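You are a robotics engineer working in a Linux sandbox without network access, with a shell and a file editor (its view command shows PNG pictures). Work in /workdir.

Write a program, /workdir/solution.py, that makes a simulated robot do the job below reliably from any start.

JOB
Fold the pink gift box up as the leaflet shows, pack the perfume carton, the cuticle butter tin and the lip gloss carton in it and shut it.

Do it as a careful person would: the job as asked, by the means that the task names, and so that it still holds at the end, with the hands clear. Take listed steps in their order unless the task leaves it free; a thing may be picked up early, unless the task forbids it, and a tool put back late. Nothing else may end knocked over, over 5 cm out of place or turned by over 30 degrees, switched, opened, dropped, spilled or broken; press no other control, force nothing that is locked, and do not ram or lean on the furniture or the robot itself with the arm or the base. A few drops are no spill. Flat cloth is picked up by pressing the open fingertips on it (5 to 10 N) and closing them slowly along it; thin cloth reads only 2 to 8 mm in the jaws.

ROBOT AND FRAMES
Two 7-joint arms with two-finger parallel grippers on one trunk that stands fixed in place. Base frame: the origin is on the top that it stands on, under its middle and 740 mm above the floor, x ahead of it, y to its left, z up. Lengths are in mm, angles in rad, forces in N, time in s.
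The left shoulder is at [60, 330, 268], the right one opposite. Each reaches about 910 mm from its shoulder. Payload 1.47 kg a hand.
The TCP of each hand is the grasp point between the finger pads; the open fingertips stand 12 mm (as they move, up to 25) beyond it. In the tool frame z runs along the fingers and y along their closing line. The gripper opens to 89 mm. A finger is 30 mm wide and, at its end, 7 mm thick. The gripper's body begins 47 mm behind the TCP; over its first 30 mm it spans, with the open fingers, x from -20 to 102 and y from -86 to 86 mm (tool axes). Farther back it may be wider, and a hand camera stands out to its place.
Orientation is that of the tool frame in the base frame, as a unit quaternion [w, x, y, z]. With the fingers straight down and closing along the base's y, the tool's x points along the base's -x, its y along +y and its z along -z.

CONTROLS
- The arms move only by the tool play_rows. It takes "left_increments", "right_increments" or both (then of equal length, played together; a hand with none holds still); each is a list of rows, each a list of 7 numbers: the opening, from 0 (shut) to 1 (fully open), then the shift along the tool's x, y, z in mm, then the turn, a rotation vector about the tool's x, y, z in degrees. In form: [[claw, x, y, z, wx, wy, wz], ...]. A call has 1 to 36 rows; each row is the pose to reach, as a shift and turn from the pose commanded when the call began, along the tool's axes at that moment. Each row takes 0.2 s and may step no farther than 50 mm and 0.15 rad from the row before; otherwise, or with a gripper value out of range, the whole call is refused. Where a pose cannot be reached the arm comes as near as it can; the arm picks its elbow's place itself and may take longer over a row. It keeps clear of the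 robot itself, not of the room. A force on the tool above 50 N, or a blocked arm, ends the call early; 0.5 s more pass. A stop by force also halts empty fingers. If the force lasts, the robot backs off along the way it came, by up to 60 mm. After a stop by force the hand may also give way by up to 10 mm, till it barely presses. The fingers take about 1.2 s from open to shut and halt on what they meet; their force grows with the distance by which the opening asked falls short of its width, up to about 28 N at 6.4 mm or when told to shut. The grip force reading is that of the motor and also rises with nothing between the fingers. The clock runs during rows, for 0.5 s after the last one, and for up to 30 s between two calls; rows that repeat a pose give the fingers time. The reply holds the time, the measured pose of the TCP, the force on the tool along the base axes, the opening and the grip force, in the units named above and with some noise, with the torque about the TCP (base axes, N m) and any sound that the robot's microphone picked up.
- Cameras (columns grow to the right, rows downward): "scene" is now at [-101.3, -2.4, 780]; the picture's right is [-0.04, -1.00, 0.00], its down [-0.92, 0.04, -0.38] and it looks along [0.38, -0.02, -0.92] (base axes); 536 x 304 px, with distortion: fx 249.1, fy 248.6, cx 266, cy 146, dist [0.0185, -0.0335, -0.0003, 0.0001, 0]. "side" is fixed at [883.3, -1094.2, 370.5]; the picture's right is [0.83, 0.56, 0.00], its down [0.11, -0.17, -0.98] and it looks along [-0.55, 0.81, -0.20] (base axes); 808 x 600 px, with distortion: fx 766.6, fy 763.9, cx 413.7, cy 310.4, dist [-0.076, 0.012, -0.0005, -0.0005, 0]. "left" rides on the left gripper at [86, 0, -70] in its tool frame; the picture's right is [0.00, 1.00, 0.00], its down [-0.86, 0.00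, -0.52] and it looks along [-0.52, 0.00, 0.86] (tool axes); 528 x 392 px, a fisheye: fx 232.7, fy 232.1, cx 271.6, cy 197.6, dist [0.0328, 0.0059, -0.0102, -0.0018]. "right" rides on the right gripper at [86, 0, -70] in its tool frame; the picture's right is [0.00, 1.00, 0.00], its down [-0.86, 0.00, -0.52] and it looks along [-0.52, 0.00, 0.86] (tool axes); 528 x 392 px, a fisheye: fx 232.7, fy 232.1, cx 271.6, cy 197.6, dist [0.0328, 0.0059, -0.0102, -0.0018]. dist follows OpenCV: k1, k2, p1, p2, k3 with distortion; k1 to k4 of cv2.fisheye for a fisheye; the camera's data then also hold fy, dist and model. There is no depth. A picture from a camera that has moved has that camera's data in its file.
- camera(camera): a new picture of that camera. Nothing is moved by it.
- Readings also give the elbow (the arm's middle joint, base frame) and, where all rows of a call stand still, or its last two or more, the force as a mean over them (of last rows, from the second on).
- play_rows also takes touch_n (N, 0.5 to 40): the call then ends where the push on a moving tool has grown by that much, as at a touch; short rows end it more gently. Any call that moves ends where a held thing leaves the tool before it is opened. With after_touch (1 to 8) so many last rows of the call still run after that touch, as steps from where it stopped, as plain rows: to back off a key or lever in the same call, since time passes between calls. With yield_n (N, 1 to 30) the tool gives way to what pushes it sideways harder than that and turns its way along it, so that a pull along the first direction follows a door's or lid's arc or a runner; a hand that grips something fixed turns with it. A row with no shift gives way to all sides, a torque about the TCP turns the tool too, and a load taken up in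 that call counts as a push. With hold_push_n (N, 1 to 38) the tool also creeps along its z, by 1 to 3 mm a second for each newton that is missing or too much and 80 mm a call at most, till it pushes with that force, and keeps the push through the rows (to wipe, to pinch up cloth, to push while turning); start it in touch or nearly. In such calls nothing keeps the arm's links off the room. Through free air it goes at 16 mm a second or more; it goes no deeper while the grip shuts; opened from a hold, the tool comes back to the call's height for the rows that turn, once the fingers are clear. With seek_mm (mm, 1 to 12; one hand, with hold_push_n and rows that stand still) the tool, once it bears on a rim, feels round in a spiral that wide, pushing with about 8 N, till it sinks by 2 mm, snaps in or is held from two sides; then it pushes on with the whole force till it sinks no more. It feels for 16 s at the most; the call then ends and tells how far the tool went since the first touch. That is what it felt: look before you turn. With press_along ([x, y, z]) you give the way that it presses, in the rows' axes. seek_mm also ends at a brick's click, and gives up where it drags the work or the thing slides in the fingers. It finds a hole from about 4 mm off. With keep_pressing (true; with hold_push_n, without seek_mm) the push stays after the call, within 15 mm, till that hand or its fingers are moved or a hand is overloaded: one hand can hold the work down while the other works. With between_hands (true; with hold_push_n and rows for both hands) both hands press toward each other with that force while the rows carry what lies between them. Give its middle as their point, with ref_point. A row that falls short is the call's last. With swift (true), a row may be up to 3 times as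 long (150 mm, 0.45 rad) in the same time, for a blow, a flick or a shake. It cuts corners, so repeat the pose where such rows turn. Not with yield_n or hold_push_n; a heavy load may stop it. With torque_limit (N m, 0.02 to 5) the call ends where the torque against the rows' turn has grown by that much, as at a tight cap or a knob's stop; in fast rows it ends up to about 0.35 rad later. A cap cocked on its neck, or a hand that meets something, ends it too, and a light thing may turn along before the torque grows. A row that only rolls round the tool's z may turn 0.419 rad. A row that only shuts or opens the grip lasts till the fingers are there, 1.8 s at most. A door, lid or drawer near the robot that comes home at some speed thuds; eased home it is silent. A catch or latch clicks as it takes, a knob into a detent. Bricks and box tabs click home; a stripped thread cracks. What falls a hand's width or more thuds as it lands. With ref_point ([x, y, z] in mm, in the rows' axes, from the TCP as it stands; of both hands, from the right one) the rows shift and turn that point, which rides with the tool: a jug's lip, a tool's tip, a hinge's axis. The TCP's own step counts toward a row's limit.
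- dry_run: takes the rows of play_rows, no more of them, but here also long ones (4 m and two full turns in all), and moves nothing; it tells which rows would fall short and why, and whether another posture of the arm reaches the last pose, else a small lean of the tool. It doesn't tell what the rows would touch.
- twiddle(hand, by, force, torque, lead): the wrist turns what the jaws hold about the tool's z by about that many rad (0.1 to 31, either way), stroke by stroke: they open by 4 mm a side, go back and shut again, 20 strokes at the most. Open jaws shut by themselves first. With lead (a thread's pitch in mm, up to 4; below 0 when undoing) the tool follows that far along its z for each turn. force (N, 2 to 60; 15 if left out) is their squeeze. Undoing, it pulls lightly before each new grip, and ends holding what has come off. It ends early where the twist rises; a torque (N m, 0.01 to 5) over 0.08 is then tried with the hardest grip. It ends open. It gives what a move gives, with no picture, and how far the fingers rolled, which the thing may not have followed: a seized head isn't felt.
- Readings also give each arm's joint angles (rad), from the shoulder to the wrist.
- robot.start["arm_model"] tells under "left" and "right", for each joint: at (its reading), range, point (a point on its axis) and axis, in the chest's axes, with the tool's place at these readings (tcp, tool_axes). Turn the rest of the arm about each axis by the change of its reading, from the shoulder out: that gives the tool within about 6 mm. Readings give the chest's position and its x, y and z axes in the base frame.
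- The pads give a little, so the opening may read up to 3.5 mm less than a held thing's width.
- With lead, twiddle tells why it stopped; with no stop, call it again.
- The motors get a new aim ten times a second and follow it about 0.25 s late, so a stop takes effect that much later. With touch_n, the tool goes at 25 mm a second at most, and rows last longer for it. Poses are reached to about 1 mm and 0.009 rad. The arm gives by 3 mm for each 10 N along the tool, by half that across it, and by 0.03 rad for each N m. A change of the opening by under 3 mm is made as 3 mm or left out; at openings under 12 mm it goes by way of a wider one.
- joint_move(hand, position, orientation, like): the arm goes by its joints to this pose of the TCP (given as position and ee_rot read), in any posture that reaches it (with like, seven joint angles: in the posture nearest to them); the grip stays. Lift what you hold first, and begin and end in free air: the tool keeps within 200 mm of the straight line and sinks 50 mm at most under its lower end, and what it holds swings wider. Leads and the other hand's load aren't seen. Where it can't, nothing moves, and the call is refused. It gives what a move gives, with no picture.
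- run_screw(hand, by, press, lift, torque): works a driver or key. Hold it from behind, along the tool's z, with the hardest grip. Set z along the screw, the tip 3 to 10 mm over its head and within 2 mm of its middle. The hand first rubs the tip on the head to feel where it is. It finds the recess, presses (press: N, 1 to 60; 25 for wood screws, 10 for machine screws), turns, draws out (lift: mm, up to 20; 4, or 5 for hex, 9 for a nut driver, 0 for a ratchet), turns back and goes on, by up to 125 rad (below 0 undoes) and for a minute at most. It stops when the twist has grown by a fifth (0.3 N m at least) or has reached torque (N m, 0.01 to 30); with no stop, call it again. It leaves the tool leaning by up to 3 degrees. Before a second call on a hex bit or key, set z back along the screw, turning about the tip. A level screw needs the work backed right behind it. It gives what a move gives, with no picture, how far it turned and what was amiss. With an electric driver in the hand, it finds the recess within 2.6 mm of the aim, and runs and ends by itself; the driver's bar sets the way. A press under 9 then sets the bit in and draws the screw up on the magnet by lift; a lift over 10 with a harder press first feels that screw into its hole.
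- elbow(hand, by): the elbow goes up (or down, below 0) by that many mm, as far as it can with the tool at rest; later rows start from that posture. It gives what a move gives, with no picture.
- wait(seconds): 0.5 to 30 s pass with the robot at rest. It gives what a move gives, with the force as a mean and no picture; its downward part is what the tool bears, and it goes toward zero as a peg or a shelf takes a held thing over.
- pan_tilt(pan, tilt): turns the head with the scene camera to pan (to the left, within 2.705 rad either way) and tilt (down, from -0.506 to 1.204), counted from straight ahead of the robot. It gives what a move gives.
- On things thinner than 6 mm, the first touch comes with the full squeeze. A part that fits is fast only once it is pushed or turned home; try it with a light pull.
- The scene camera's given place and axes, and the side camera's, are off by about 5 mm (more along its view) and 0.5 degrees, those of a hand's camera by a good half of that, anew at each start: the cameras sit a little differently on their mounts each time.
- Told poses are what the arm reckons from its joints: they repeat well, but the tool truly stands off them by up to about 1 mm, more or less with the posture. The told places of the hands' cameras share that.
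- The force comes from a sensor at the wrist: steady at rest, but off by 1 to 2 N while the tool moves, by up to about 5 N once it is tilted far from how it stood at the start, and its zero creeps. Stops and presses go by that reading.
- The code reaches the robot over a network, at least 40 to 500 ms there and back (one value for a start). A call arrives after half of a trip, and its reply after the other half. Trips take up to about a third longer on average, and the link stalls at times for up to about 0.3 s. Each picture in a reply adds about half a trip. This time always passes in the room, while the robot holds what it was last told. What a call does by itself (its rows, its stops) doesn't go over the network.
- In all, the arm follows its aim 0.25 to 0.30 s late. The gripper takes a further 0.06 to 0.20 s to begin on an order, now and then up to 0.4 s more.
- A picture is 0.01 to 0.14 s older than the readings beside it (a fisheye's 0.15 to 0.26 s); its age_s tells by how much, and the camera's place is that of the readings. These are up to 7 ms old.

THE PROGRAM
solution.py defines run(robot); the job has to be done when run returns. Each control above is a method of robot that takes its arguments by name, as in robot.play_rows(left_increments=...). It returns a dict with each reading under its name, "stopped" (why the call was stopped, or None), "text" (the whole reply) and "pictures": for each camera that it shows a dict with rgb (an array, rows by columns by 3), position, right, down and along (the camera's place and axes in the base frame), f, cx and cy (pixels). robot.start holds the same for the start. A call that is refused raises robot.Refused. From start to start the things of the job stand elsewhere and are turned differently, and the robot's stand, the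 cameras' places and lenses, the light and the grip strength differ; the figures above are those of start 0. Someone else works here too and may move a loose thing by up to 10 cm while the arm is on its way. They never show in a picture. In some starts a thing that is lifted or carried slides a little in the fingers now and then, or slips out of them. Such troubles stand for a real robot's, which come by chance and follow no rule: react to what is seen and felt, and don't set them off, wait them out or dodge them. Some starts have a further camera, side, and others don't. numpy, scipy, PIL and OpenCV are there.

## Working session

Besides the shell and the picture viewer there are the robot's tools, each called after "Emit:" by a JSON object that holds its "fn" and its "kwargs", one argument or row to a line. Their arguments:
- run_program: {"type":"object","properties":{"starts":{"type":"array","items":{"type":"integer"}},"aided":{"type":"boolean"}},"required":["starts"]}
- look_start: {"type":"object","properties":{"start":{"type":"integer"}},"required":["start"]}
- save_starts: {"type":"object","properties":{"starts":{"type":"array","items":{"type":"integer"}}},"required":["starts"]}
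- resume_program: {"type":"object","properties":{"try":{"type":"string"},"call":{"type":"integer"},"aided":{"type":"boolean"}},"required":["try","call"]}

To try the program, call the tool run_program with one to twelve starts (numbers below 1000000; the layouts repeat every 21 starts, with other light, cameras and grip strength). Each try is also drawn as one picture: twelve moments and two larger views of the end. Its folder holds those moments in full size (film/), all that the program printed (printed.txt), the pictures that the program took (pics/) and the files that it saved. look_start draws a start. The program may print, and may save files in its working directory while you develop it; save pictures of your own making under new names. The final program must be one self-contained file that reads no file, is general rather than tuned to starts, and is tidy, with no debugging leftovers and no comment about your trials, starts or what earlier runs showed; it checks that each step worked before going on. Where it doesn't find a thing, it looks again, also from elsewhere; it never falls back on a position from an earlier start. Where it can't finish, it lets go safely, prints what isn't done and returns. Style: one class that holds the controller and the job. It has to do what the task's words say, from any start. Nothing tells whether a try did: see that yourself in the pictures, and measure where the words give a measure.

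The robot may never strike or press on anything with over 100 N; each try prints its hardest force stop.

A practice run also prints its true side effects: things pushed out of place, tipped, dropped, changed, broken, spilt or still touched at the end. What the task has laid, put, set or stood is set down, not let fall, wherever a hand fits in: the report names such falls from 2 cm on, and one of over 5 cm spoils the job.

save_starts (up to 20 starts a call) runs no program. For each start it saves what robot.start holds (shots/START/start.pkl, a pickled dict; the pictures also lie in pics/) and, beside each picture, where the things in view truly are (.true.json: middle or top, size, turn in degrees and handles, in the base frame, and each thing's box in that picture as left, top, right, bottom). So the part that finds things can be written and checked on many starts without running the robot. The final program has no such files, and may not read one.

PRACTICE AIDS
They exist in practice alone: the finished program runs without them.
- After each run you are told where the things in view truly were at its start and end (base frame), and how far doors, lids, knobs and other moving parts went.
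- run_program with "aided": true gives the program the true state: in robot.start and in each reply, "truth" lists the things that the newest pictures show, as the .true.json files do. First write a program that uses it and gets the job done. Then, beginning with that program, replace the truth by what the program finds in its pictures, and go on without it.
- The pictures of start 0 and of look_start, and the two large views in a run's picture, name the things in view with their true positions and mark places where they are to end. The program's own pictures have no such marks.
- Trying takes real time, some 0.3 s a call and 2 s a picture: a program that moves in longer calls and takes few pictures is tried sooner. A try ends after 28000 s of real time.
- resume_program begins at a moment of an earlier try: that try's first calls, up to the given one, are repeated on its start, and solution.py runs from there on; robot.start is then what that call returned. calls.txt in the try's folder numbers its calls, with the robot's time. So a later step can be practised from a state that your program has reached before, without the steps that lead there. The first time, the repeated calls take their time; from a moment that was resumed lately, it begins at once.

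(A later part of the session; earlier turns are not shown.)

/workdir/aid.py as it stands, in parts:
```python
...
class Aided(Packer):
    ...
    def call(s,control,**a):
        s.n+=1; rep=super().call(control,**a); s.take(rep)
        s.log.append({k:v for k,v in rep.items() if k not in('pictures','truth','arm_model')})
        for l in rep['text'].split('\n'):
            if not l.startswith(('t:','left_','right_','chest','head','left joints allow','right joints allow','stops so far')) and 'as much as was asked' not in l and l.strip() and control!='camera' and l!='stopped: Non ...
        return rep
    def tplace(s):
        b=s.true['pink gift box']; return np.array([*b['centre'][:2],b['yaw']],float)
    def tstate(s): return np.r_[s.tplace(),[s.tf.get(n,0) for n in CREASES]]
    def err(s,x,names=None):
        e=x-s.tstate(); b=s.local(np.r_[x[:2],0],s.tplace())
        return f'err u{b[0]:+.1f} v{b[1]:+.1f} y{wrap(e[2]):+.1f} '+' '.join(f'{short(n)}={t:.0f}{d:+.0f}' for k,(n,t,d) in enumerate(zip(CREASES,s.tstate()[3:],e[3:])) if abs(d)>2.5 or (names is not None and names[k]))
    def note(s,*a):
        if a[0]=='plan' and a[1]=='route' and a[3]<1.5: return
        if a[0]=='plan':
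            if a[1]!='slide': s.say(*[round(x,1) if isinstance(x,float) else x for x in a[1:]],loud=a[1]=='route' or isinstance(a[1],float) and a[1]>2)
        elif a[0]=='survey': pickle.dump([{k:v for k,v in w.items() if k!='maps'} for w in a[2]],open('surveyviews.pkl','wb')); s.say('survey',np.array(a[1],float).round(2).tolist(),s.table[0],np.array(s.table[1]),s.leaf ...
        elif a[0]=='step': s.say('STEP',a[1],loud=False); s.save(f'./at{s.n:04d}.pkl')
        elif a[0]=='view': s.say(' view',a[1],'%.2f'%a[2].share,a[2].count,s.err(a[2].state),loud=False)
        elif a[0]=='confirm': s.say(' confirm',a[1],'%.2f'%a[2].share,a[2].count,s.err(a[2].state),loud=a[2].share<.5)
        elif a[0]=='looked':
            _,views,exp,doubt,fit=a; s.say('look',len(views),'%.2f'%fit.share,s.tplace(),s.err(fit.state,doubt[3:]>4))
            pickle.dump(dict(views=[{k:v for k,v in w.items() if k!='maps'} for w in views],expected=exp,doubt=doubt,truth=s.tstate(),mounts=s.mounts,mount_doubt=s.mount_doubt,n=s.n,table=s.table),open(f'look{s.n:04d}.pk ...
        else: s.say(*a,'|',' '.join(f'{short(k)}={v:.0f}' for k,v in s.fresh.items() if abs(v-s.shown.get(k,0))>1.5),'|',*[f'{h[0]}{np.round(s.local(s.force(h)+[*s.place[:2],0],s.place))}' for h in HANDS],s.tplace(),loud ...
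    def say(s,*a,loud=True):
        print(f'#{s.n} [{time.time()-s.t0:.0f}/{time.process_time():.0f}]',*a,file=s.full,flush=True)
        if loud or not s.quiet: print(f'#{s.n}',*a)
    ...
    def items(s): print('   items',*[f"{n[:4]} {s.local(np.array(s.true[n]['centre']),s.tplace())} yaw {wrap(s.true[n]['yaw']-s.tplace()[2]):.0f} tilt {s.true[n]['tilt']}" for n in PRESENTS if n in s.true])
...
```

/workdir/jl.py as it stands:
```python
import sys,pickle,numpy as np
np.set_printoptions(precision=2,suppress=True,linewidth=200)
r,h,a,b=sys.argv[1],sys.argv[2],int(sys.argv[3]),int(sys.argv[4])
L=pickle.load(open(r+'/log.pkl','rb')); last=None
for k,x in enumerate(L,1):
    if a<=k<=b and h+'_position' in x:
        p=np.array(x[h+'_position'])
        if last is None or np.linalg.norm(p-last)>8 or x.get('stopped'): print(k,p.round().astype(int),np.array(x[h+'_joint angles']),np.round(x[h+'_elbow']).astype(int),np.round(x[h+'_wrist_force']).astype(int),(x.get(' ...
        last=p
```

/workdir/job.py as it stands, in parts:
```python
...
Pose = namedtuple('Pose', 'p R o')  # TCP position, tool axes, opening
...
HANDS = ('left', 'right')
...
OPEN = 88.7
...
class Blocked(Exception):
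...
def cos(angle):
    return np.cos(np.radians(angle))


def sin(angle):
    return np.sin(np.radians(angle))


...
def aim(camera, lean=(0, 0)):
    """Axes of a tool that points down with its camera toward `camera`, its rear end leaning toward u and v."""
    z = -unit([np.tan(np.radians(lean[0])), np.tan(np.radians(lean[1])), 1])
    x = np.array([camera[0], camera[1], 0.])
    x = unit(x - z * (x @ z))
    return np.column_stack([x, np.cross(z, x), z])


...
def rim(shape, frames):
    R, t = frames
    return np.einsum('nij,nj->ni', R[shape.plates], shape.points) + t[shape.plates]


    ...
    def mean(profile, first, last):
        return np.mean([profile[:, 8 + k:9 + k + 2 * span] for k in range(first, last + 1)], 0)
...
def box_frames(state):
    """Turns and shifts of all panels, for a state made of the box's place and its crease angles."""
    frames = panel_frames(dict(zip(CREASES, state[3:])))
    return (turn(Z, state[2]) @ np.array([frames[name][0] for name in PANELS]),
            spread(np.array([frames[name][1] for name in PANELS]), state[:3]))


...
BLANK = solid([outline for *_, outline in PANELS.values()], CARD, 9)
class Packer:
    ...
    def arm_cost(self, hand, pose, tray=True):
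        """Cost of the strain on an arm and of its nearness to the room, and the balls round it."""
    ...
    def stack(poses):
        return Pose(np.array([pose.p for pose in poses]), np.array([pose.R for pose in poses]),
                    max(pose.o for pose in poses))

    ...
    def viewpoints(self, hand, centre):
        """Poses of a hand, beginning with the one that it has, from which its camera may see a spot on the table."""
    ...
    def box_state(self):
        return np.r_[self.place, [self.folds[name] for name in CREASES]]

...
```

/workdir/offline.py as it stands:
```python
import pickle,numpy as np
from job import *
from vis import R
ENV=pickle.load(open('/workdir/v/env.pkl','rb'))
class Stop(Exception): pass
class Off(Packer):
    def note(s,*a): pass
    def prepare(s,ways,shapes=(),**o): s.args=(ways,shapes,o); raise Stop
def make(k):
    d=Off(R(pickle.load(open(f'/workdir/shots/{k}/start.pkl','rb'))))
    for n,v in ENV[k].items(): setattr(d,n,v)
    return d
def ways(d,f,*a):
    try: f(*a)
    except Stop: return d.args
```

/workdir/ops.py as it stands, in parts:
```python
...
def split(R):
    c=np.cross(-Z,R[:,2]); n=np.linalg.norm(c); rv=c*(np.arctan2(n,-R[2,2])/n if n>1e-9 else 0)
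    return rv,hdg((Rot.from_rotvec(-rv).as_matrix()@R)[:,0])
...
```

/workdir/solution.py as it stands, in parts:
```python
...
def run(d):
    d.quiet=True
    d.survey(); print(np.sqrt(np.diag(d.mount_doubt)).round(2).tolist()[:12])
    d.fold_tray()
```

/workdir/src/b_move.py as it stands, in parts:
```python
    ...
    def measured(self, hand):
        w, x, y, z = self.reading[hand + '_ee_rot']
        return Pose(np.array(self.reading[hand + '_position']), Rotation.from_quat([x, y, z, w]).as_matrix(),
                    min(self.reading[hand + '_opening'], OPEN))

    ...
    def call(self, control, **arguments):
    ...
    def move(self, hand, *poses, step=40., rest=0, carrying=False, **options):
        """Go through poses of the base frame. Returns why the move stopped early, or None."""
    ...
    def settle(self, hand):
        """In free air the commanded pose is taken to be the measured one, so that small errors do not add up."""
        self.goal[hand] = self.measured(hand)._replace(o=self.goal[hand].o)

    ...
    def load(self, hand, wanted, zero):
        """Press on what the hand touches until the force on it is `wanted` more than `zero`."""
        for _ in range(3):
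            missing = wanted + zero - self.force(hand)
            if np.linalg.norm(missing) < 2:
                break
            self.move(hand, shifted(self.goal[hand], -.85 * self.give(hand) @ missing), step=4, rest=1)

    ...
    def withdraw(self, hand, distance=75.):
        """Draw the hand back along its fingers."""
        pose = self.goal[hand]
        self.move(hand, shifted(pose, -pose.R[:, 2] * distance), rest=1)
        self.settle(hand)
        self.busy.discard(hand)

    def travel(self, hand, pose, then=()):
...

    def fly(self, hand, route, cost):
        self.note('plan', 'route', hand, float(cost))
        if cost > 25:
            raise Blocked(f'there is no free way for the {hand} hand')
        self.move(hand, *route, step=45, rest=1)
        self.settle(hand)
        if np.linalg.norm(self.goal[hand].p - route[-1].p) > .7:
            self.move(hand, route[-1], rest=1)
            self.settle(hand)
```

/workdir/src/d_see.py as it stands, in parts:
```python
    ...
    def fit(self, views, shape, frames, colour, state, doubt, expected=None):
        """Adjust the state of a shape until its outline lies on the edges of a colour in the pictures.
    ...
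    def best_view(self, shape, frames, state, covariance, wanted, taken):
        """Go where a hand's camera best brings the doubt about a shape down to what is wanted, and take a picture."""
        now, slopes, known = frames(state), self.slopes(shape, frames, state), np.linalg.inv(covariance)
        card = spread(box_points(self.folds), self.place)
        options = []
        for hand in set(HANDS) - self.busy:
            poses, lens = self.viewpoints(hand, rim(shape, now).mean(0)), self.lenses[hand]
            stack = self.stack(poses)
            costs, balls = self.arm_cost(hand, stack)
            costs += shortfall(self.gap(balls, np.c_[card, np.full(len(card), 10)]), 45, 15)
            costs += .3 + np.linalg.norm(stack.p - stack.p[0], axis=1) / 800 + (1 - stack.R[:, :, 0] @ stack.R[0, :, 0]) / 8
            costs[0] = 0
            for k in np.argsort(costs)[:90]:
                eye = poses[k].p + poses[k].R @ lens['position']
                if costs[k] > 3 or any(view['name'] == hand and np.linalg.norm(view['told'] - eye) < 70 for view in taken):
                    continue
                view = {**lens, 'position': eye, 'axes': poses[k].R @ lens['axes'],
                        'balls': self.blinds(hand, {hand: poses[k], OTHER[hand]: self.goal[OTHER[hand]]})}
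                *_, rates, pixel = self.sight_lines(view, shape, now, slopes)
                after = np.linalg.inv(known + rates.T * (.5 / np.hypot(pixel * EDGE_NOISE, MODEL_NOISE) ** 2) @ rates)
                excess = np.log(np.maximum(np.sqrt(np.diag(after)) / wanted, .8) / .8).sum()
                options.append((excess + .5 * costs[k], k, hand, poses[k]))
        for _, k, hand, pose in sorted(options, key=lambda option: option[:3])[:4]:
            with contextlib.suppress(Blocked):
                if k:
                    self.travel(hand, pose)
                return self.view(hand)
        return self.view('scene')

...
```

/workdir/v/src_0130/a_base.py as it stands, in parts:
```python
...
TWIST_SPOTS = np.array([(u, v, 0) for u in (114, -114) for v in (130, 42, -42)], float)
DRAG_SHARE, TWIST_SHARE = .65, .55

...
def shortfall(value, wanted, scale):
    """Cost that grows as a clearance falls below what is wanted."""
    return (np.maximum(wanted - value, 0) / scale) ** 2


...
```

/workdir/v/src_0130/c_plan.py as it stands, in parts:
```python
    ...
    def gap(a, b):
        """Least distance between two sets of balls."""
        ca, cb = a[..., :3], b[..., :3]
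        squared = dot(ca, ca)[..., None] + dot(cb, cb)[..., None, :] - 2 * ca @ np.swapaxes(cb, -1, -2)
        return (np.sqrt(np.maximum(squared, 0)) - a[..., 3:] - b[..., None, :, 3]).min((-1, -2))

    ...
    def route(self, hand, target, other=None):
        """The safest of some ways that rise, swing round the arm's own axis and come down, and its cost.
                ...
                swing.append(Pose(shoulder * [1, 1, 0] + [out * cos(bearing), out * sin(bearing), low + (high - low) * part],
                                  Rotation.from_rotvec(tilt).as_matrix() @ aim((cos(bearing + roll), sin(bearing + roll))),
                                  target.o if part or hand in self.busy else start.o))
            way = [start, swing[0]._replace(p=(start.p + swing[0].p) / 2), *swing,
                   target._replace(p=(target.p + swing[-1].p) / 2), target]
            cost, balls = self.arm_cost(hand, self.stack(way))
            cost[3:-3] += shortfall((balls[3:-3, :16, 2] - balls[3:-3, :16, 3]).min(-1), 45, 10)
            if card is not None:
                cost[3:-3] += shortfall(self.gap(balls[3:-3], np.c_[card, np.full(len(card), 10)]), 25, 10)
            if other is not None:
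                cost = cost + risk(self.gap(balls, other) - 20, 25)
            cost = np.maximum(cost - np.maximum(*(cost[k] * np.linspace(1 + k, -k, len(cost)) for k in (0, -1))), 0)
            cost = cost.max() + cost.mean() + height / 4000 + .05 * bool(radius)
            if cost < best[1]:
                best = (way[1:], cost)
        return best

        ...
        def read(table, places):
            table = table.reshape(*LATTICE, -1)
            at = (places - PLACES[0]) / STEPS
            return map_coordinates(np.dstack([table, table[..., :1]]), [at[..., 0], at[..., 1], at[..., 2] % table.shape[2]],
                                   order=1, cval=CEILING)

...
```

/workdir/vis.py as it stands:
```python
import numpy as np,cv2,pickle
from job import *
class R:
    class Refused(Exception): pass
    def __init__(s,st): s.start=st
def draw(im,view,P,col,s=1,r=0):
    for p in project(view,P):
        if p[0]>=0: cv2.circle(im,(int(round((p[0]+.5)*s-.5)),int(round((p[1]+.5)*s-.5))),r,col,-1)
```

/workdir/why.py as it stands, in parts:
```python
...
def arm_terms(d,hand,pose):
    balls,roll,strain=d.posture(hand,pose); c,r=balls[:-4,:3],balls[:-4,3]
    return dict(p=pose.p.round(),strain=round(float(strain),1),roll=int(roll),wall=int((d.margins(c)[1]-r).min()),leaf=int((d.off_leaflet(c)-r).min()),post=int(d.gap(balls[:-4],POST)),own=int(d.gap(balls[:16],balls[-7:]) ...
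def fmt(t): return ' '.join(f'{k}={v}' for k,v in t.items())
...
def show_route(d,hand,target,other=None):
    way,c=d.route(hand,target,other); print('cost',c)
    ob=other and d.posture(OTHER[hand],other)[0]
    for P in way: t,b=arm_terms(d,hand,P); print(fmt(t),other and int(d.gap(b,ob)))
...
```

```bash
cd /workdir && cat >> offline.py <<'E'

def from_run(run,n,state=None):
    """Packer at call n of a run, with the state saved at or before it"""
    import glob
    k=int(run.split('start')[1].split('_')[0].strip('/'))%21
    d=Off(R(pickle.load(open(f'/workdir/shots/{min(k,19)}/start.pkl','rb'))))
    f=state or [x for x in sorted(glob.glob(run+'/at*.pkl')) if int(x[-8:-4])<=n][-1]
    for a,v in pickle.load(open(f,'rb')).items(): setattr(d,a,v)
    L=[x for x in pickle.load(open(run+'/log.pkl','rb'))[:n] if 'left_position' in x]
    d.reading=L[-1]; d.goal={h:d.measured(h) for h in HANDS}
    return d
E
cat > t.py <<'E'
from why import *
np.set_printoptions(precision=1,suppress=True,linewidth=200)
d=from_run('runs/062_start2',23,'runs/062_start2/at0028.pkl')
print(d.goal['right'].p)
show_route(d,'right',Pose(np.array([200,-572,290.]),aim((cos(-60),sin(-60))),OPEN),d.measured('left'))
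poses=d.viewpoints('right',rim(BLANK,box_frames(d.box_state())).mean(0)); c,b=d.arm_cost('right',d.stack(poses)); print(np.sort(c)[:40])
for k in np.argsort(c)[:4]: print(fmt(arm_terms(d,'right',poses[k])[0]))
E
python t.py
```

```text
[  65.9 -623.8  288.5]
cost 13.840874795603026
p=[  66. -624.  288.] strain=0.0 roll=-91 wall=67 leaf=409 post=132 own=162 col=668 tray=238 cost=0.2 127
p=[  66. -624.  288.] strain=0.0 roll=-91 wall=67 leaf=409 post=132 own=162 col=668 tray=238 cost=0.2 127
p=[  81. -622.  289.] strain=0.0 roll=-82 wall=70 leaf=411 post=131 own=162 col=664 tray=238 cost=0.1 133
p=[  95. -619.  289.] strain=0.0 roll=-72 wall=77 leaf=413 post=131 own=163 col=660 tray=238 cost=0.1 138
p=[ 109. -615.  289.] strain=0.0 roll=-63 wall=79 leaf=415 post=132 own=165 col=656 tray=238 cost=0.0 142
p=[ 123. -611.  289.] strain=0.0 roll=-54 wall=69 leaf=417 post=133 own=170 col=651 tray=239 cost=0.0 145
p=[ 137. -606.  289.] strain=0.0 roll=-45 wall=63 leaf=398 post=135 own=175 col=646 tray=239 cost=0.0 149
p=[ 150. -601.  289.] strain=0.0 roll=-36 wall=60 leaf=377 post=134 own=182 col=640 tray=239 cost=0.0 153
p=[ 163. -594.  290.] strain=0.0 roll=-27 wall=63 leaf=356 post=131 own=189 col=635 tray=237 cost=0.0 157
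p=[ 176. -587.  290.] strain=0.0 roll=-18 wall=70 leaf=337 post=129 own=188 col=629 tray=235 cost=0.0 161
p=[ 188. -580.  290.] strain=0.0 roll=-9 wall=81 leaf=319 post=127 own=185 col=623 tray=233 cost=0.0 165
p=[ 200. -572.  290.] strain=0.0 roll=0 wall=97 leaf=304 post=127 own=183 col=616 tray=231 cost=0.0 160
p=[ 200. -572.  290.] strain=0.0 roll=0 wall=97 leaf=304 post=127 own=183 col=616 tray=231 cost=0.0 160
p=[ 200. -572.  290.] strain=0.0 roll=0 wall=97 leaf=304 post=127 own=183 col=616 tray=231 cost=0.0 160
[0. 0. 0. 0. 0. 0. 0. 0. 0. 0. 0. 0. 0. 0. 0. 0. 0. 0. 0. 0. 0. 0. 0. 0. 0. 0. 0. 0. 0. 0. 0. 0. 0. 0. 0. 0. 0. 0. 0. 0.]
p=[281. -78. 207.] strain=0.0 roll=-112 wall=304 leaf=144 post=176 own=208 col=305 tray=216 cost=0.0
p=[193. -78. 251.] strain=0.0 roll=-132 wall=229 leaf=245 post=142 own=156 col=261 tray=223 cost=0.0
p=[ 279. -243.  208.] strain=0.0 roll=52 wall=275 leaf=134 post=255 own=120 col=424 tray=212 cost=0.0
p=[ 270. -242.  361.] strain=0.0 roll=47 wall=251 leaf=220 post=268 own=137 col=416 tray=212 cost=0.0
```

```bash
cd /workdir && cat > ed.py <<'E'
class Ed:
    def __init__(s,p): s.p='/workdir/'+p; s.s=open(s.p).read()
    def __enter__(s): return s.rep
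    def rep(s,a,b,n=1):
        assert s.s.count(a)>=1,('missing',a)
        assert n==0 or s.s.count(a)==n,('count',s.s.count(a),a)
        s.s=s.s.replace(a,b)
    def __exit__(s,e,*a):
        if e is None: open(s.p,'w').write(s.s)
E
python - <<'E'
from ed import Ed
with Ed('src/c_plan.py') as rep:
    rep("self.gap(balls[3:-3], np.c_[card","self.gap(balls[3:-3, :-4], np.c_[card")
with Ed('src/d_see.py') as rep:
    rep("shortfall(self.gap(balls, np.c_[card","shortfall(self.gap(balls[:, :-4], np.c_[card")
with Ed('src/a_base.py') as rep:
    rep("DRAG_SHARE, TWIST_SHARE = .65, .55","DRAG_SHARE, TWIST_SHARE = .65, .34")
with Ed('src/b_move.py') as rep:
    rep('''    def fly(self, hand, route, cost):
''','''    def square_up(self, hand):
        """The upper arm's roll drifts from move to move. Bring it back to the posture that the planner reckons with."""
        joints = np.array(self.reading[hand + '_joint angles'])
        if abs(joints[2]) > .75 and self.arm_cost(hand, self.measured(hand))[0] < 1.5:
            joints[[0, 2]] += np.array([.8, -.8]) * joints[2]
            with contextlib.suppress(Blocked):
                self.call('joint_move', hand=hand, position=self.reading[hand + '_position'],
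                          orientation=self.reading[hand + '_ee_rot'], like=joints.tolist())
            self.settle(hand)
            self.note('square', hand, joints, self.reading[hand + '_joint angles'])

    def fly(self, hand, route, cost):
''')
    rep('''        self.settle(hand)
        if np.linalg.norm(self.goal[hand].p - route[-1].p) > .7:''','''        self.settle(hand)
        self.square_up(hand)
        if np.linalg.norm(self.goal[hand].p - route[-1].p) > .7:''')
with Ed('aid.py') as rep:
    rep("loud='held thing' not in l)","loud='held thing' not in l and 'hardest' not in l and 'stopped in' not in l)")
    rep("loud=a[1]=='route' or isinstance(a[1],float) and a[1]>2)","loud=a[1]=='route' and a[3]>4)")
    rep("s.say('look',len(views),'%.2f'%fit.share,s.tplace(),s.err(fit.state,doubt[3:]>4))","e=fit.state-s.tstate(); s.say('look',len(views),'%.2f'%fit.share,s.tplace(),s.err(fit.state,doubt[3:]>4),loud=abs(e[:2]).max()>3 or abs(e[3:]).max()>8)")
E
python build.py
```

```text
(no output)
```

Emit:
{"fn": "run_program", "kwargs": {
  "starts": [2,0,9],
  "aided": true
}}

```text
start 2: the program ran to its end; ended at 1733 s after 582 calls; force stops 0; side effects: none; picture: runs/063_start2/film.png
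truly, at the start (base frame, mm): pink gift box middle [100.0, -158.0, 2.0], turned -94.0 degrees; perfume carton middle [186.0, -546.0, 13.0], turned -83.0 degrees; pink gift box inside top [104.0, -158.0, 3.0], turned -94.0 degrees; cuticle butter tin middle [107.0, -556.0, 13.0], turned -83.0 degrees; lip gloss carton middle [256.0, -538.0, 13.0], turned -83.0 degrees; gift box leaflet middle [492.0, -152.0, 133.0], turned -94.0 degrees; present tray middle [177.0, -548.0, 5.0], turned -83.0 degrees; pink gift box left lid wing middle [277.0, -65.0, 2.0], turned to 0.0 degrees (shut 90.0, open 0.0); pink gift box tuck flap middle [349.0, -175.0, 2.0], turned to -0.0 degrees (shut 90.0, open 0.0); pink gift box lid middle [269.0, -170.0, 2.0], turned to -0.0 degrees (shut 90.0, open 0.0); pink gift box left back ear middle [192.0, -50.0, 2.0], turned to 0.0 degrees (shut 90.0, open 0.0); pink gift box right inner wall middle [87.0, -352.0, 2.0], turned to 0.0 degrees (shut 90.0, open 0.0); pink gift box back wall middle [186.0, -164.0, 2.0], turned to -0.0 degrees (shut 90.0, open 0.0); pink gift box right wall top middle [89.0, -318.0, 2.0], turned to 0.0 degrees (shut 90.0, open 0.0); pink gift box right lid wing middle [262.0, -275.0, 2.0], turned to 0.0 degrees (shut 90.0, open 0.0); pink gift box right outer wall middle [92.0, -283.0, 2.0], turned to -0.0 degrees (shut 90.0, open 0.0)
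truly, at the end (base frame, mm): pink gift box middle [255.0, 95.0, 2.0], turned -165.0 degrees; perfume carton middle [186.0, -546.0, 13.0], turned -83.0 degrees; pink gift box inside top [256.0, 92.0, 3.0], turned -165.0 degrees; cuticle butter tin middle [107.0, -556.0, 13.0], turned -83.0 degrees; lip gloss carton middle [256.0, -538.0, 13.0], turned -83.0 degrees; pink gift box tuck flap middle [274.0, 24.0, 194.0], turned to 25.0 degrees (shut 90.0, open 0.0); pink gift box lid middle [273.0, 25.0, 115.0], turned to 0.9 degrees (shut 90.0, open 0.0); pink gift box left inner wall middle [364.0, 124.0, 83.0], turned to 22.2 degrees (shut 90.0, open 0.0); pink gift box front wall middle [240.0, 152.0, 32.0], turned to 82.7 degrees (shut 90.0, open 0.0); pink gift box left lid wing middle [375.0, 51.0, 115.0], turned to -1.1 degrees (shut 90.0, open 0.0); pink gift box right lid wing middle [172.0, -2.0, 116.0], turned to 0.1 degrees (shut 90.0, open 0.0); pink gift box left front ear middle [336.0, 152.0, 34.0], turned to 82.2 degrees (shut 90.0, open 0.0); pink gift box left wall top middle [382.0, 129.0, 54.0], turned to 52.2 degrees (shut 90.0, open 0.0); pink gift box right front ear middle [156.0, 105.0, 34.0], turned to 83.0 degrees (shut 90.0, open 0.0); pink gift box back wall middle [270.0, 38.0, 33.0], turned to 80.0 degrees (shut 90.0, open 0.0); pink gift box left back ear middle [353.0, 84.0, 35.0], turned to 85.0 degrees (shut 90.0, open 0.0)
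truly, parts that move: pink gift box left lid wing turns from 90 (shut) to 0 (open) degrees: 0 at the start, -1.3 to 0.3 on the way, -1.1 at the end; pink gift box tuck flap turns from 90 (shut) to 0 (open) degrees: -0 at the start, -0 to 49.4 on the way, 25 at the end; pink gift box lid turns from 90 (shut) to 0 (open) degrees: -0 at the start, -0.1 to 13.5 on the way, 0.9 at the end; pink gift box left back ear turns from 90 (shut) to 0 (open) degrees: 0 at the start, -8.6 to 147.1 on the way, 85 at the end; pink gift box right inner wall turns from 90 (shut) to 0 (open) degrees: 0 at the start, 0 to 1.1 on the way, 0.7 at the end; pink gift box back wall turns from 90 (shut) to 0 (open) degrees: -0 at the start, -0.1 to 140.3 on the way, 80 at the end; pink gift box right wall top turns from 90 (shut) to 0 (open) degrees: 0 at the start, 0 to 1.1 on the way, 0.6 at the end; pink gift box right lid wing turns from 90 (shut) to 0 (open) degrees: 0 at the start, 0 to 0.2 on the way, 0.1 at the end
rm leant on something, up to 15 N
#477   ! the left forearm leant on something, up to 21 N
#478   ! the left forearm leant on something, up to 44 N
#479   ! the left forearm leant on something, up to 18 N
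#481 look 1 0.57 [ 256.   99. -164.] err u-3.7 v+3.2 y-1.0 fe+=83+5 o-=51-3 t-=25+10 i-=37-7
Trying again to roll a side wall in: the side walls did not close over the ears
#514   ! the left forearm leant on something, up to 50 N
#515   ! the left forearm leant on something, up to 40 N
#518   ! the left forearm leant on something, up to 54 N
#519   ! the left forearm leant on something, up to 51 N
#520   ! the left forearm leant on something, up to 23 N
#521   ! the left forearm leant on something, up to 7 N
#523   ! the left forearm leant on something, up to 57 N
#524   ! the left forearm leant on something, up to 35 N
#527   ! the left forearm leant on something, up to 9 N
#529   ! the left forearm leant on something, up to 51 N
#530   ! the left forearm leant on something, up to 55 N
#531   ! the left forearm leant on something, up to 30 N
#532   ! the left forearm leant on something, up to 11 N
#533 look 6 0.75 [ 256.   95. -165.] err u-1.3 v-1.1 y-0.3 front=83+1 back=82-2 lid=1+3 fe+=83+5 fe-=82+1 be-=80+0 o-=51-2 t-=45+11 i-=37-9
#534   ! the left forearm leant on something, up to 10 N
Trying again to roll a side wall in: the side walls did not close over the ears
#568   ! the left forearm leant on something, up to 45 N
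#569   ! the left forearm leant on something, up to 29 N
#570   ! the left forearm leant on something, up to 44 N
#571   ! the left forearm leant on something, up to 33 N
#573   ! the left forearm leant on something, up to 50 N
#574   ! the left forearm leant on something, up to 54 N
#575   ! the left forearm leant on something, up to 16 N
#576   ! the left forearm leant on something, up to 19 N
#577   ! the left forearm leant on something, up to 11 N
#579   ! the left forearm leant on something, up to 58 N
#580   ! the left forearm leant on something, up to 24 N
#582 look 4 0.79 [ 255.   95. -165.] err u-1.3 v-1.7 y-0.3 front=83+1 back=80-2 lid=1+2 fe+=83+5 fe-=82+0 be-=85+0 o-=52-2 t-=52+11 i-=22-9
BLOCKED 582 could not roll a side wall in [[0.56, -0.24, -0.44, 1.92, -0.1, 1.46, 0.22], [0.95, 0.3, 0.3, 1.68, -0.15, 1.34, -0.28]]
         ~^^^    d.fold_tray()  File "/workdir/job.py", line 1574, in fold_tray    ~~~~~~~~~~~^^^^^^^^^^^^^^^^^^^^^^^^^^^^^^^^^^^^^^^^^^^^^^^^^^^^^^^^^^^^^^^^^^^^^^^^^^    raise Failed(f'could not {what}')

start 0: the program ran to its end; ended at 1764 s after 589 calls; force stops 0; side effects: none; picture: runs/063_start0/film.png
truly, at the start (base frame, mm): pink gift box middle [195.0, -210.0, 2.0], turned 90.0 degrees; perfume carton middle [242.0, 240.0, 13.0], turned -6.0 degrees; pink gift box inside top [191.0, -210.0, 3.0], turned 90.0 degrees; cuticle butter tin middle [234.0, 160.0, 13.0], turned -6.0 degrees; lip gloss carton middle [249.0, 309.0, 13.0], turned -6.0 degrees; pink gift box right front ear middle [279.0, -96.0, 2.0], turned to -0.0 degrees (shut 90.0, open 0.0); pink gift box front wall middle [281.0, -210.0, 2.0], turned to 0.0 degrees (shut 90.0, open 0.0); pink gift box right outer wall middle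 [195.0, -85.0, 2.0], turned to -0.0 degrees (shut 90.0, open 0.0); present tray middle [241.0, 230.0, 5.0], turned -6.0 degrees; pink gift box right wall top middle [194.0, -51.0, 2.0], turned to 0.0 degrees (shut 90.0, open 0.0); pink gift box right inner wall middle [194.0, -16.0, 2.0], turned to 0.0 degrees (shut 90.0, open 0.0); pink gift box left front ear middle [280.0, -324.0, 2.0], turned to -0.0 degrees (shut 90.0, open 0.0); pink gift box right back ear middle [111.0, -97.0, 2.0], turned to 0.0 degrees (shut 90.0, open 0.0); pink gift box back wall middle [110.0, -211.0, 2.0], turned to -0.0 degrees (shut 90.0, open 0.0); pink gift box left outer wall middle [196.0, -335.0, 2.0], turned to -0.0 degrees (shut 90.0, open 0.0); pink gift box left wall top middle [197.0, -370.0, 2.0], turned to 0.0 degrees (shut 90.0, open 0.0)
truly, at the end (base frame, mm): pink gift box middle [224.0, 15.0, 2.0], turned 174.0 degrees; perfume carton middle [242.0, 240.0, 13.0], turned -6.0 degrees; pink gift box inside top [224.0, 11.0, 3.0], turned 174.0 degrees; cuticle butter tin middle [234.0, 160.0, 13.0], turned -6.0 degrees; lip gloss carton middle [249.0, 309.0, 13.0], turned -6.0 degrees; pink gift box tuck flap middle [213.0, -98.0, 185.0], turned to 25.2 degrees (shut 90.0, open 0.0); pink gift box left inner wall middle [336.0, 3.0, 83.0], turned to 19.1 degrees (shut 90.0, open 0.0); pink gift box left wall top middle [355.0, 1.0, 54.0], turned to 53.7 degrees (shut 90.0, open 0.0); pink gift box left front ear middle [320.0, 39.0, 34.0], turned to 83.0 degrees (shut 90.0, open 0.0); pink gift box left lid wing middle [319.0, -94.0, 108.0], turned to -1.3 degrees (shut 90.0, open 0.0); pink gift box left outer wall middle [336.0, 3.0, 26.0], turned to 51.7 degrees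 (shut 90.0, open 0.0); pink gift box lid middle [214.0, -83.0, 108.0], turned to 3.7 degrees (shut 90.0, open 0.0); pink gift box front wall middle [230.0, 72.0, 33.0], turned to 83.0 degrees (shut 90.0, open 0.0); pink gift box left back ear middle [311.0, -39.0, 39.0], turned to 84.5 degrees (shut 90.0, open 0.0); present tray middle [241.0, 230.0, 5.0], turned -6.0 degrees; pink gift box right lid wing middle [109.0, -72.0, 108.0], turned to -0.2 degrees (shut 90.0, open 0.0)
truly, parts that move: pink gift box right front ear turns from 90 (shut) to 0 (open) degrees: -0 at the start, -10 to 139.5 on the way, 82.2 at the end; pink gift box front wall turns from 90 (shut) to 0 (open) degrees: 0 at the start, 0 to 139.8 on the way, 83 at the end; pink gift box right outer wall turns from 90 (shut) to 0 (open) degrees: -0 at the start, -0 to 1.1 on the way, 0.7 at the end; pink gift box right wall top turns from 90 (shut) to 0 (open) degrees: 0 at the start, 0 to 0.1 on the way, 0 at the end; pink gift box right inner wall turns from 90 (shut) to 0 (open) degrees: 0 at the start, -0.1 to 0 on the way, -0 at the end; pink gift box left front ear turns from 90 (shut) to 0 (open) degrees: -0 at the start, -10 to 140.1 on the way, 83 at the end; pink gift box right back ear turns from 90 (shut) to 0 (open) degrees: 0 at the start, -1 to 137.3 on the way, 78.9 at the end; pink gift box back wall turns from 90 (shut) to 0 (open) degrees: -0 at the start, -0.1 to 139.1 on the way, 66.1 at the end
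-55. -125.   90.] [1220.  820.] [ -99.4 -181.1   83.2] [248.7 236.5  84.3] [ 188. -208.   90.]
[0.68, 0.84, 0.57, 0.11, 0.11, 0.11, 0.59, 0.67, 0.51, 0.11, 0.09, 0.09]
#193   ! the left forearm leant on something, up to 43 N
#202   ! the left forearm leant on something, up to 16 N
Trying again to roll a side wall in: the side walls did not close over the ears
#424   ! the left forearm leant on something, up to 31 N
#425   ! the left forearm leant on something, up to 47 N
#426   ! the left forearm leant on something, up to 38 N
#428   ! the left forearm leant on something, up to 45 N
#430   ! the left forearm leant on something, up to 42 N
#431   ! the left forearm leant on something, up to 39 N
#434   ! the left forearm leant on something, up to 53 N
Trying again to roll a side wall in: stopped in row 5 (left hand): the arm was blocked (forearm on something outside); the commanded pose is now the measured one
#435   ! the left forearm leant on something, up to 20 N
#436   ! the left forearm leant on something, up to 24 N
#438   ! the left forearm leant on something, up to 18 N
Trying again to roll a side wall in: the side walls did not close over the ears
Trying again to roll a side wall in: the side walls did not close over the ears
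#530 look 5 0.74 [ 216.   21. -179.] err u-1.1 v-0.3 y+0.6 front=83+0 back=75-0 lid=5-0 fe+=82+3 fe-=83-1 be-=84-1 o-=52-1 t-=54-5 i-=19+9 w-=-1+3
#540 look 1 0.74 [224.  14. 174.] err u-2.7 v-1.1 y+0.0 fe+=82+3 t-=54-5 i-=19+9 w-=-1+3
Trying again to roll a side wall in: the side walls did not close over the ears
#574 route right 5.9
#577   ! the left forearm leant on something, up to 70 N
#578   ! the left forearm leant on something, up to 5 N
#580   ! the left forearm leant on something, up to 51 N
#581   ! the left forearm leant on something, up to 52 N
#582   ! the left forearm leant on something, up to 42 N
#583   ! the left forearm leant on something, up to 5 N
#585   ! the left forearm leant on something, up to 19 N
#586   ! the left forearm leant on something, up to 44 N
#587   ! the left forearm leant on something, up to 46 N
#588   ! the left forearm leant on something, up to 58 N
BLOCKED 589 could not roll a side wall in [[1.23, -0.28, -0.74, 2.12, -0.19, 1.25, 0.4], [0.23, -0.67, 0.02, 2.24, 0.01, 1.56, -0.01]]
         ~^^^    d.fold_tray()  File "/workdir/job.py", line 1574, in fold_tray    ~~~~~~~~~~~^^^^^^^^^^^^^^^^^^^^^^^^^^^^^^^^^^^^^^^^^^^^^^^^^^^^^^^^^^^^^^^^^^^^^^^^^^    raise Failed(f'could not {what}')

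start 9: the program ran to its end; ended at 1117 s after 395 calls; force stops 0; side effects: none; picture: runs/063_start9/film.png
truly, at the start (base frame, mm): pink gift box middle [184.0, -114.0, 2.0], turned 56.0 degrees; perfume carton middle [505.0, 158.0, 13.0], turned -65.0 degrees; pink gift box inside top [181.0, -111.0, 3.0], turned 56.0 degrees; cuticle butter tin middle [432.0, 125.0, 13.0], turned -65.0 degrees; lip gloss carton middle [569.0, 187.0, 13.0], turned -65.0 degrees; pink gift box right front ear middle [318.0, -66.0, 2.0], turned to -0.0 degrees (shut 90.0, open 0.0); present tray middle [496.0, 154.0, 5.0], turned -65.0 degrees; pink gift box front wall middle [255.0, -161.0, 2.0], turned to 0.0 degrees (shut 90.0, open 0.0); pink gift box right outer wall middle [254.0, -10.0, 2.0], turned to -0.0 degrees (shut 90.0, open 0.0); pink gift box right wall top middle [273.0, 19.0, 2.0], turned to 0.0 degrees (shut 90.0, open 0.0); pink gift box right inner wall middle [292.0, 48.0, 2.0], turned to 0.0 degrees (shut 90.0, open 0.0); pink gift box left front ear middle [191.0, -255.0, 2.0], turned to -0.0 degrees (shut 90.0, open 0.0); pink gift box right back ear middle [178.0, 28.0, 2.0], turned to 0.0 degrees (shut 90.0, open 0.0); pink gift box back wall middle [113.0, -66.0, 2.0], turned to -0.0 degrees (shut 90.0, open 0.0); pink gift box left outer wall middle [115.0, -218.0, 2.0], turned to -0.0 degrees (shut 90.0, open 0.0)
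truly, at the end (base frame, mm): pink gift box middle [261.0, -59.0, 3.0], turned 1.0 degrees; perfume carton middle [505.0, 158.0, 13.0], turned -65.0 degrees; pink gift box inside top [261.0, -55.0, 5.0], turned 1.0 degrees; cuticle butter tin middle [432.0, 125.0, 13.0], turned -65.0 degrees; lip gloss carton middle [569.0, 187.0, 13.0], turned -65.0 degrees; pink gift box right lid wing middle [363.0, 29.0, 116.0], turned to 1.3 degrees (shut 90.0, open 0.0); pink gift box right front ear middle [353.0, -92.0, 37.0], turned to 84.2 degrees (shut 90.0, open 0.0); pink gift box right back ear middle [354.0, -17.0, 41.0], turned to 80.3 degrees (shut 90.0, open 0.0); pink gift box tuck flap middle [257.0, 37.0, 192.0], turned to 25.2 degrees (shut 90.0, open 0.0); pink gift box right outer wall middle [386.0, -58.0, 3.0], turned to -3.9 degrees (shut 90.0, open 0.0); pink gift box lid middle [258.0, 28.0, 114.0], turned to 3.8 degrees (shut 90.0, open 0.0); pink gift box front wall middle [261.0, -117.0, 34.0], turned to 83.5 degrees (shut 90.0, open 0.0); pink gift box right wall top middle [421.0, -57.0, 2.0], turned to 1.6 degrees (shut 90.0, open 0.0); pink gift box right inner wall middle [455.0, -57.0, 2.0], turned to 1.3 degrees (shut 90.0, open 0.0); pink gift box back wall middle [260.0, 5.0, 33.0], turned to 71.3 degrees (shut 90.0, open 0.0); pink gift box left lid wing middle [153.0, 27.0, 112.0], turned to 0.4 degrees (shut 90.0, open 0.0)
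truly, parts that move: pink gift box right front ear turns from 90 (shut) to 0 (open) degrees: -0 at the start, -12.4 to 142.7 on the way, 84.2 at the end; pink gift box front wall turns from 90 (shut) to 0 (open) degrees: 0 at the start, 0 to 140.9 on the way, 83.5 at the end; pink gift box right outer wall turns from 90 (shut) to 0 (open) degrees: -0 at the start, -21.8 to 0.1 on the way, -3.9 at the end; pink gift box right wall top turns from 90 (shut) to 0 (open) degrees: 0 at the start, -11.2 to 1.6 on the way, 1.6 at the end; pink gift box right inner wall turns from 90 (shut) to 0 (open) degrees: 0 at the start, -2.7 to 1.3 on the way, 1.3 at the end; pink gift box left front ear turns from 90 (shut) to 0 (open) degrees: -0 at the start, -12.4 to 0.1 on the way, -0.7 at the end; pink gift box right back ear turns from 90 (shut) to 0 (open) degrees: 0 at the start, -1.8 to 137.1 on the way, 80.3 at the end; pink gift box back wall turns from 90 (shut) to 0 (open) degrees: -0 at the start, -0.4 to 135.8 on the way, 71.3 at the end
#10 survey [1.04, 1.07, 0.74] [-47.3  18.9  79.5] [1070.  850.] [-77.4  55.6  41. ] [509.5 162.7  24.9] [ 188. -120.   54.]
[0.65, 0.7, 0.42, 0.12, 0.11, 0.11, 0.68, 0.94, 0.52, 0.14, 0.1, 0.12]
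#42 look 1 0.89 [ 237. -117.   80.] err u+3.4 v+2.1 y+0.4 
#83 look 1 0.89 [246. -48. 125.] err u+3.5 v-1.3 y-0.1 
#95 look 1 0.90 [224. -20. 126.] err u+3.1 v-1.1 y-0.3 
#163   ! the left upper arm leant on something, up to 4 N
#203   ! the left upper arm leant on something, up to 4 N
#253 look 2 0.63 [ 262. -100.  -15.] err u-3.5 v-2.5 y+1.0 tuck=25-4 o+=-6+6 w+=1+3 w-=0+4
#300   ! the left upper arm leant on something, up to 5 N
#337   ! left hand out of reach, approached as far as the arm can: row 33 (row 33: the arm would meet the other arm; short by 33.0 mm and 0.0 rad)
Trying again to turn a front ear in: the left hand fell short
#350   ! left hand out of reach, approached as far as the arm can: row 33 (row 33: the arm would meet the other arm; short by 32.0 mm and 0.0 rad)
Trying again to turn a front ear in: the left hand fell short
#364   ! left hand out of reach, approached as far as the arm can: row 33 (row 33: the arm would meet the other arm; short by 33.0 mm and 0.0 rad)
Trying again to turn a front ear in: the left hand fell short
#377   ! left hand out of reach, approached as far as the arm can: row 33 (row 33: the arm would meet the other arm; short by 34.0 mm and 0.0 rad)
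Trying again to turn a front ear in: the left hand fell short
#389   ! left hand out of reach, approached as far as the arm can: row 33 (row 33: the arm would meet the other arm; short by 32.0 mm and 0.0 rad)
Trying again to turn a front ear in: the left hand fell short
BLOCKED 395 could not turn a front ear in [[1.24, -0.25, -0.64, 2.07, -0.16, 1.28, 0.14], [0.29, -0.12, 0.24, 2.21, 0.12, 1.21, -0.76]]
         ~^^^    d.fold_tray()  File "/workdir/job.py", line 1570, in fold_tray    ~~~~~~~~~^^^^^^^^^^^^^^^^^^^^^^^^^^^^^^^^^^^^^^^^^^^^^^^^^^^^^^^^^^^^^^^^    self.ensure(what, lambda: self.folds[crease] > angle, step, *arguments)
```

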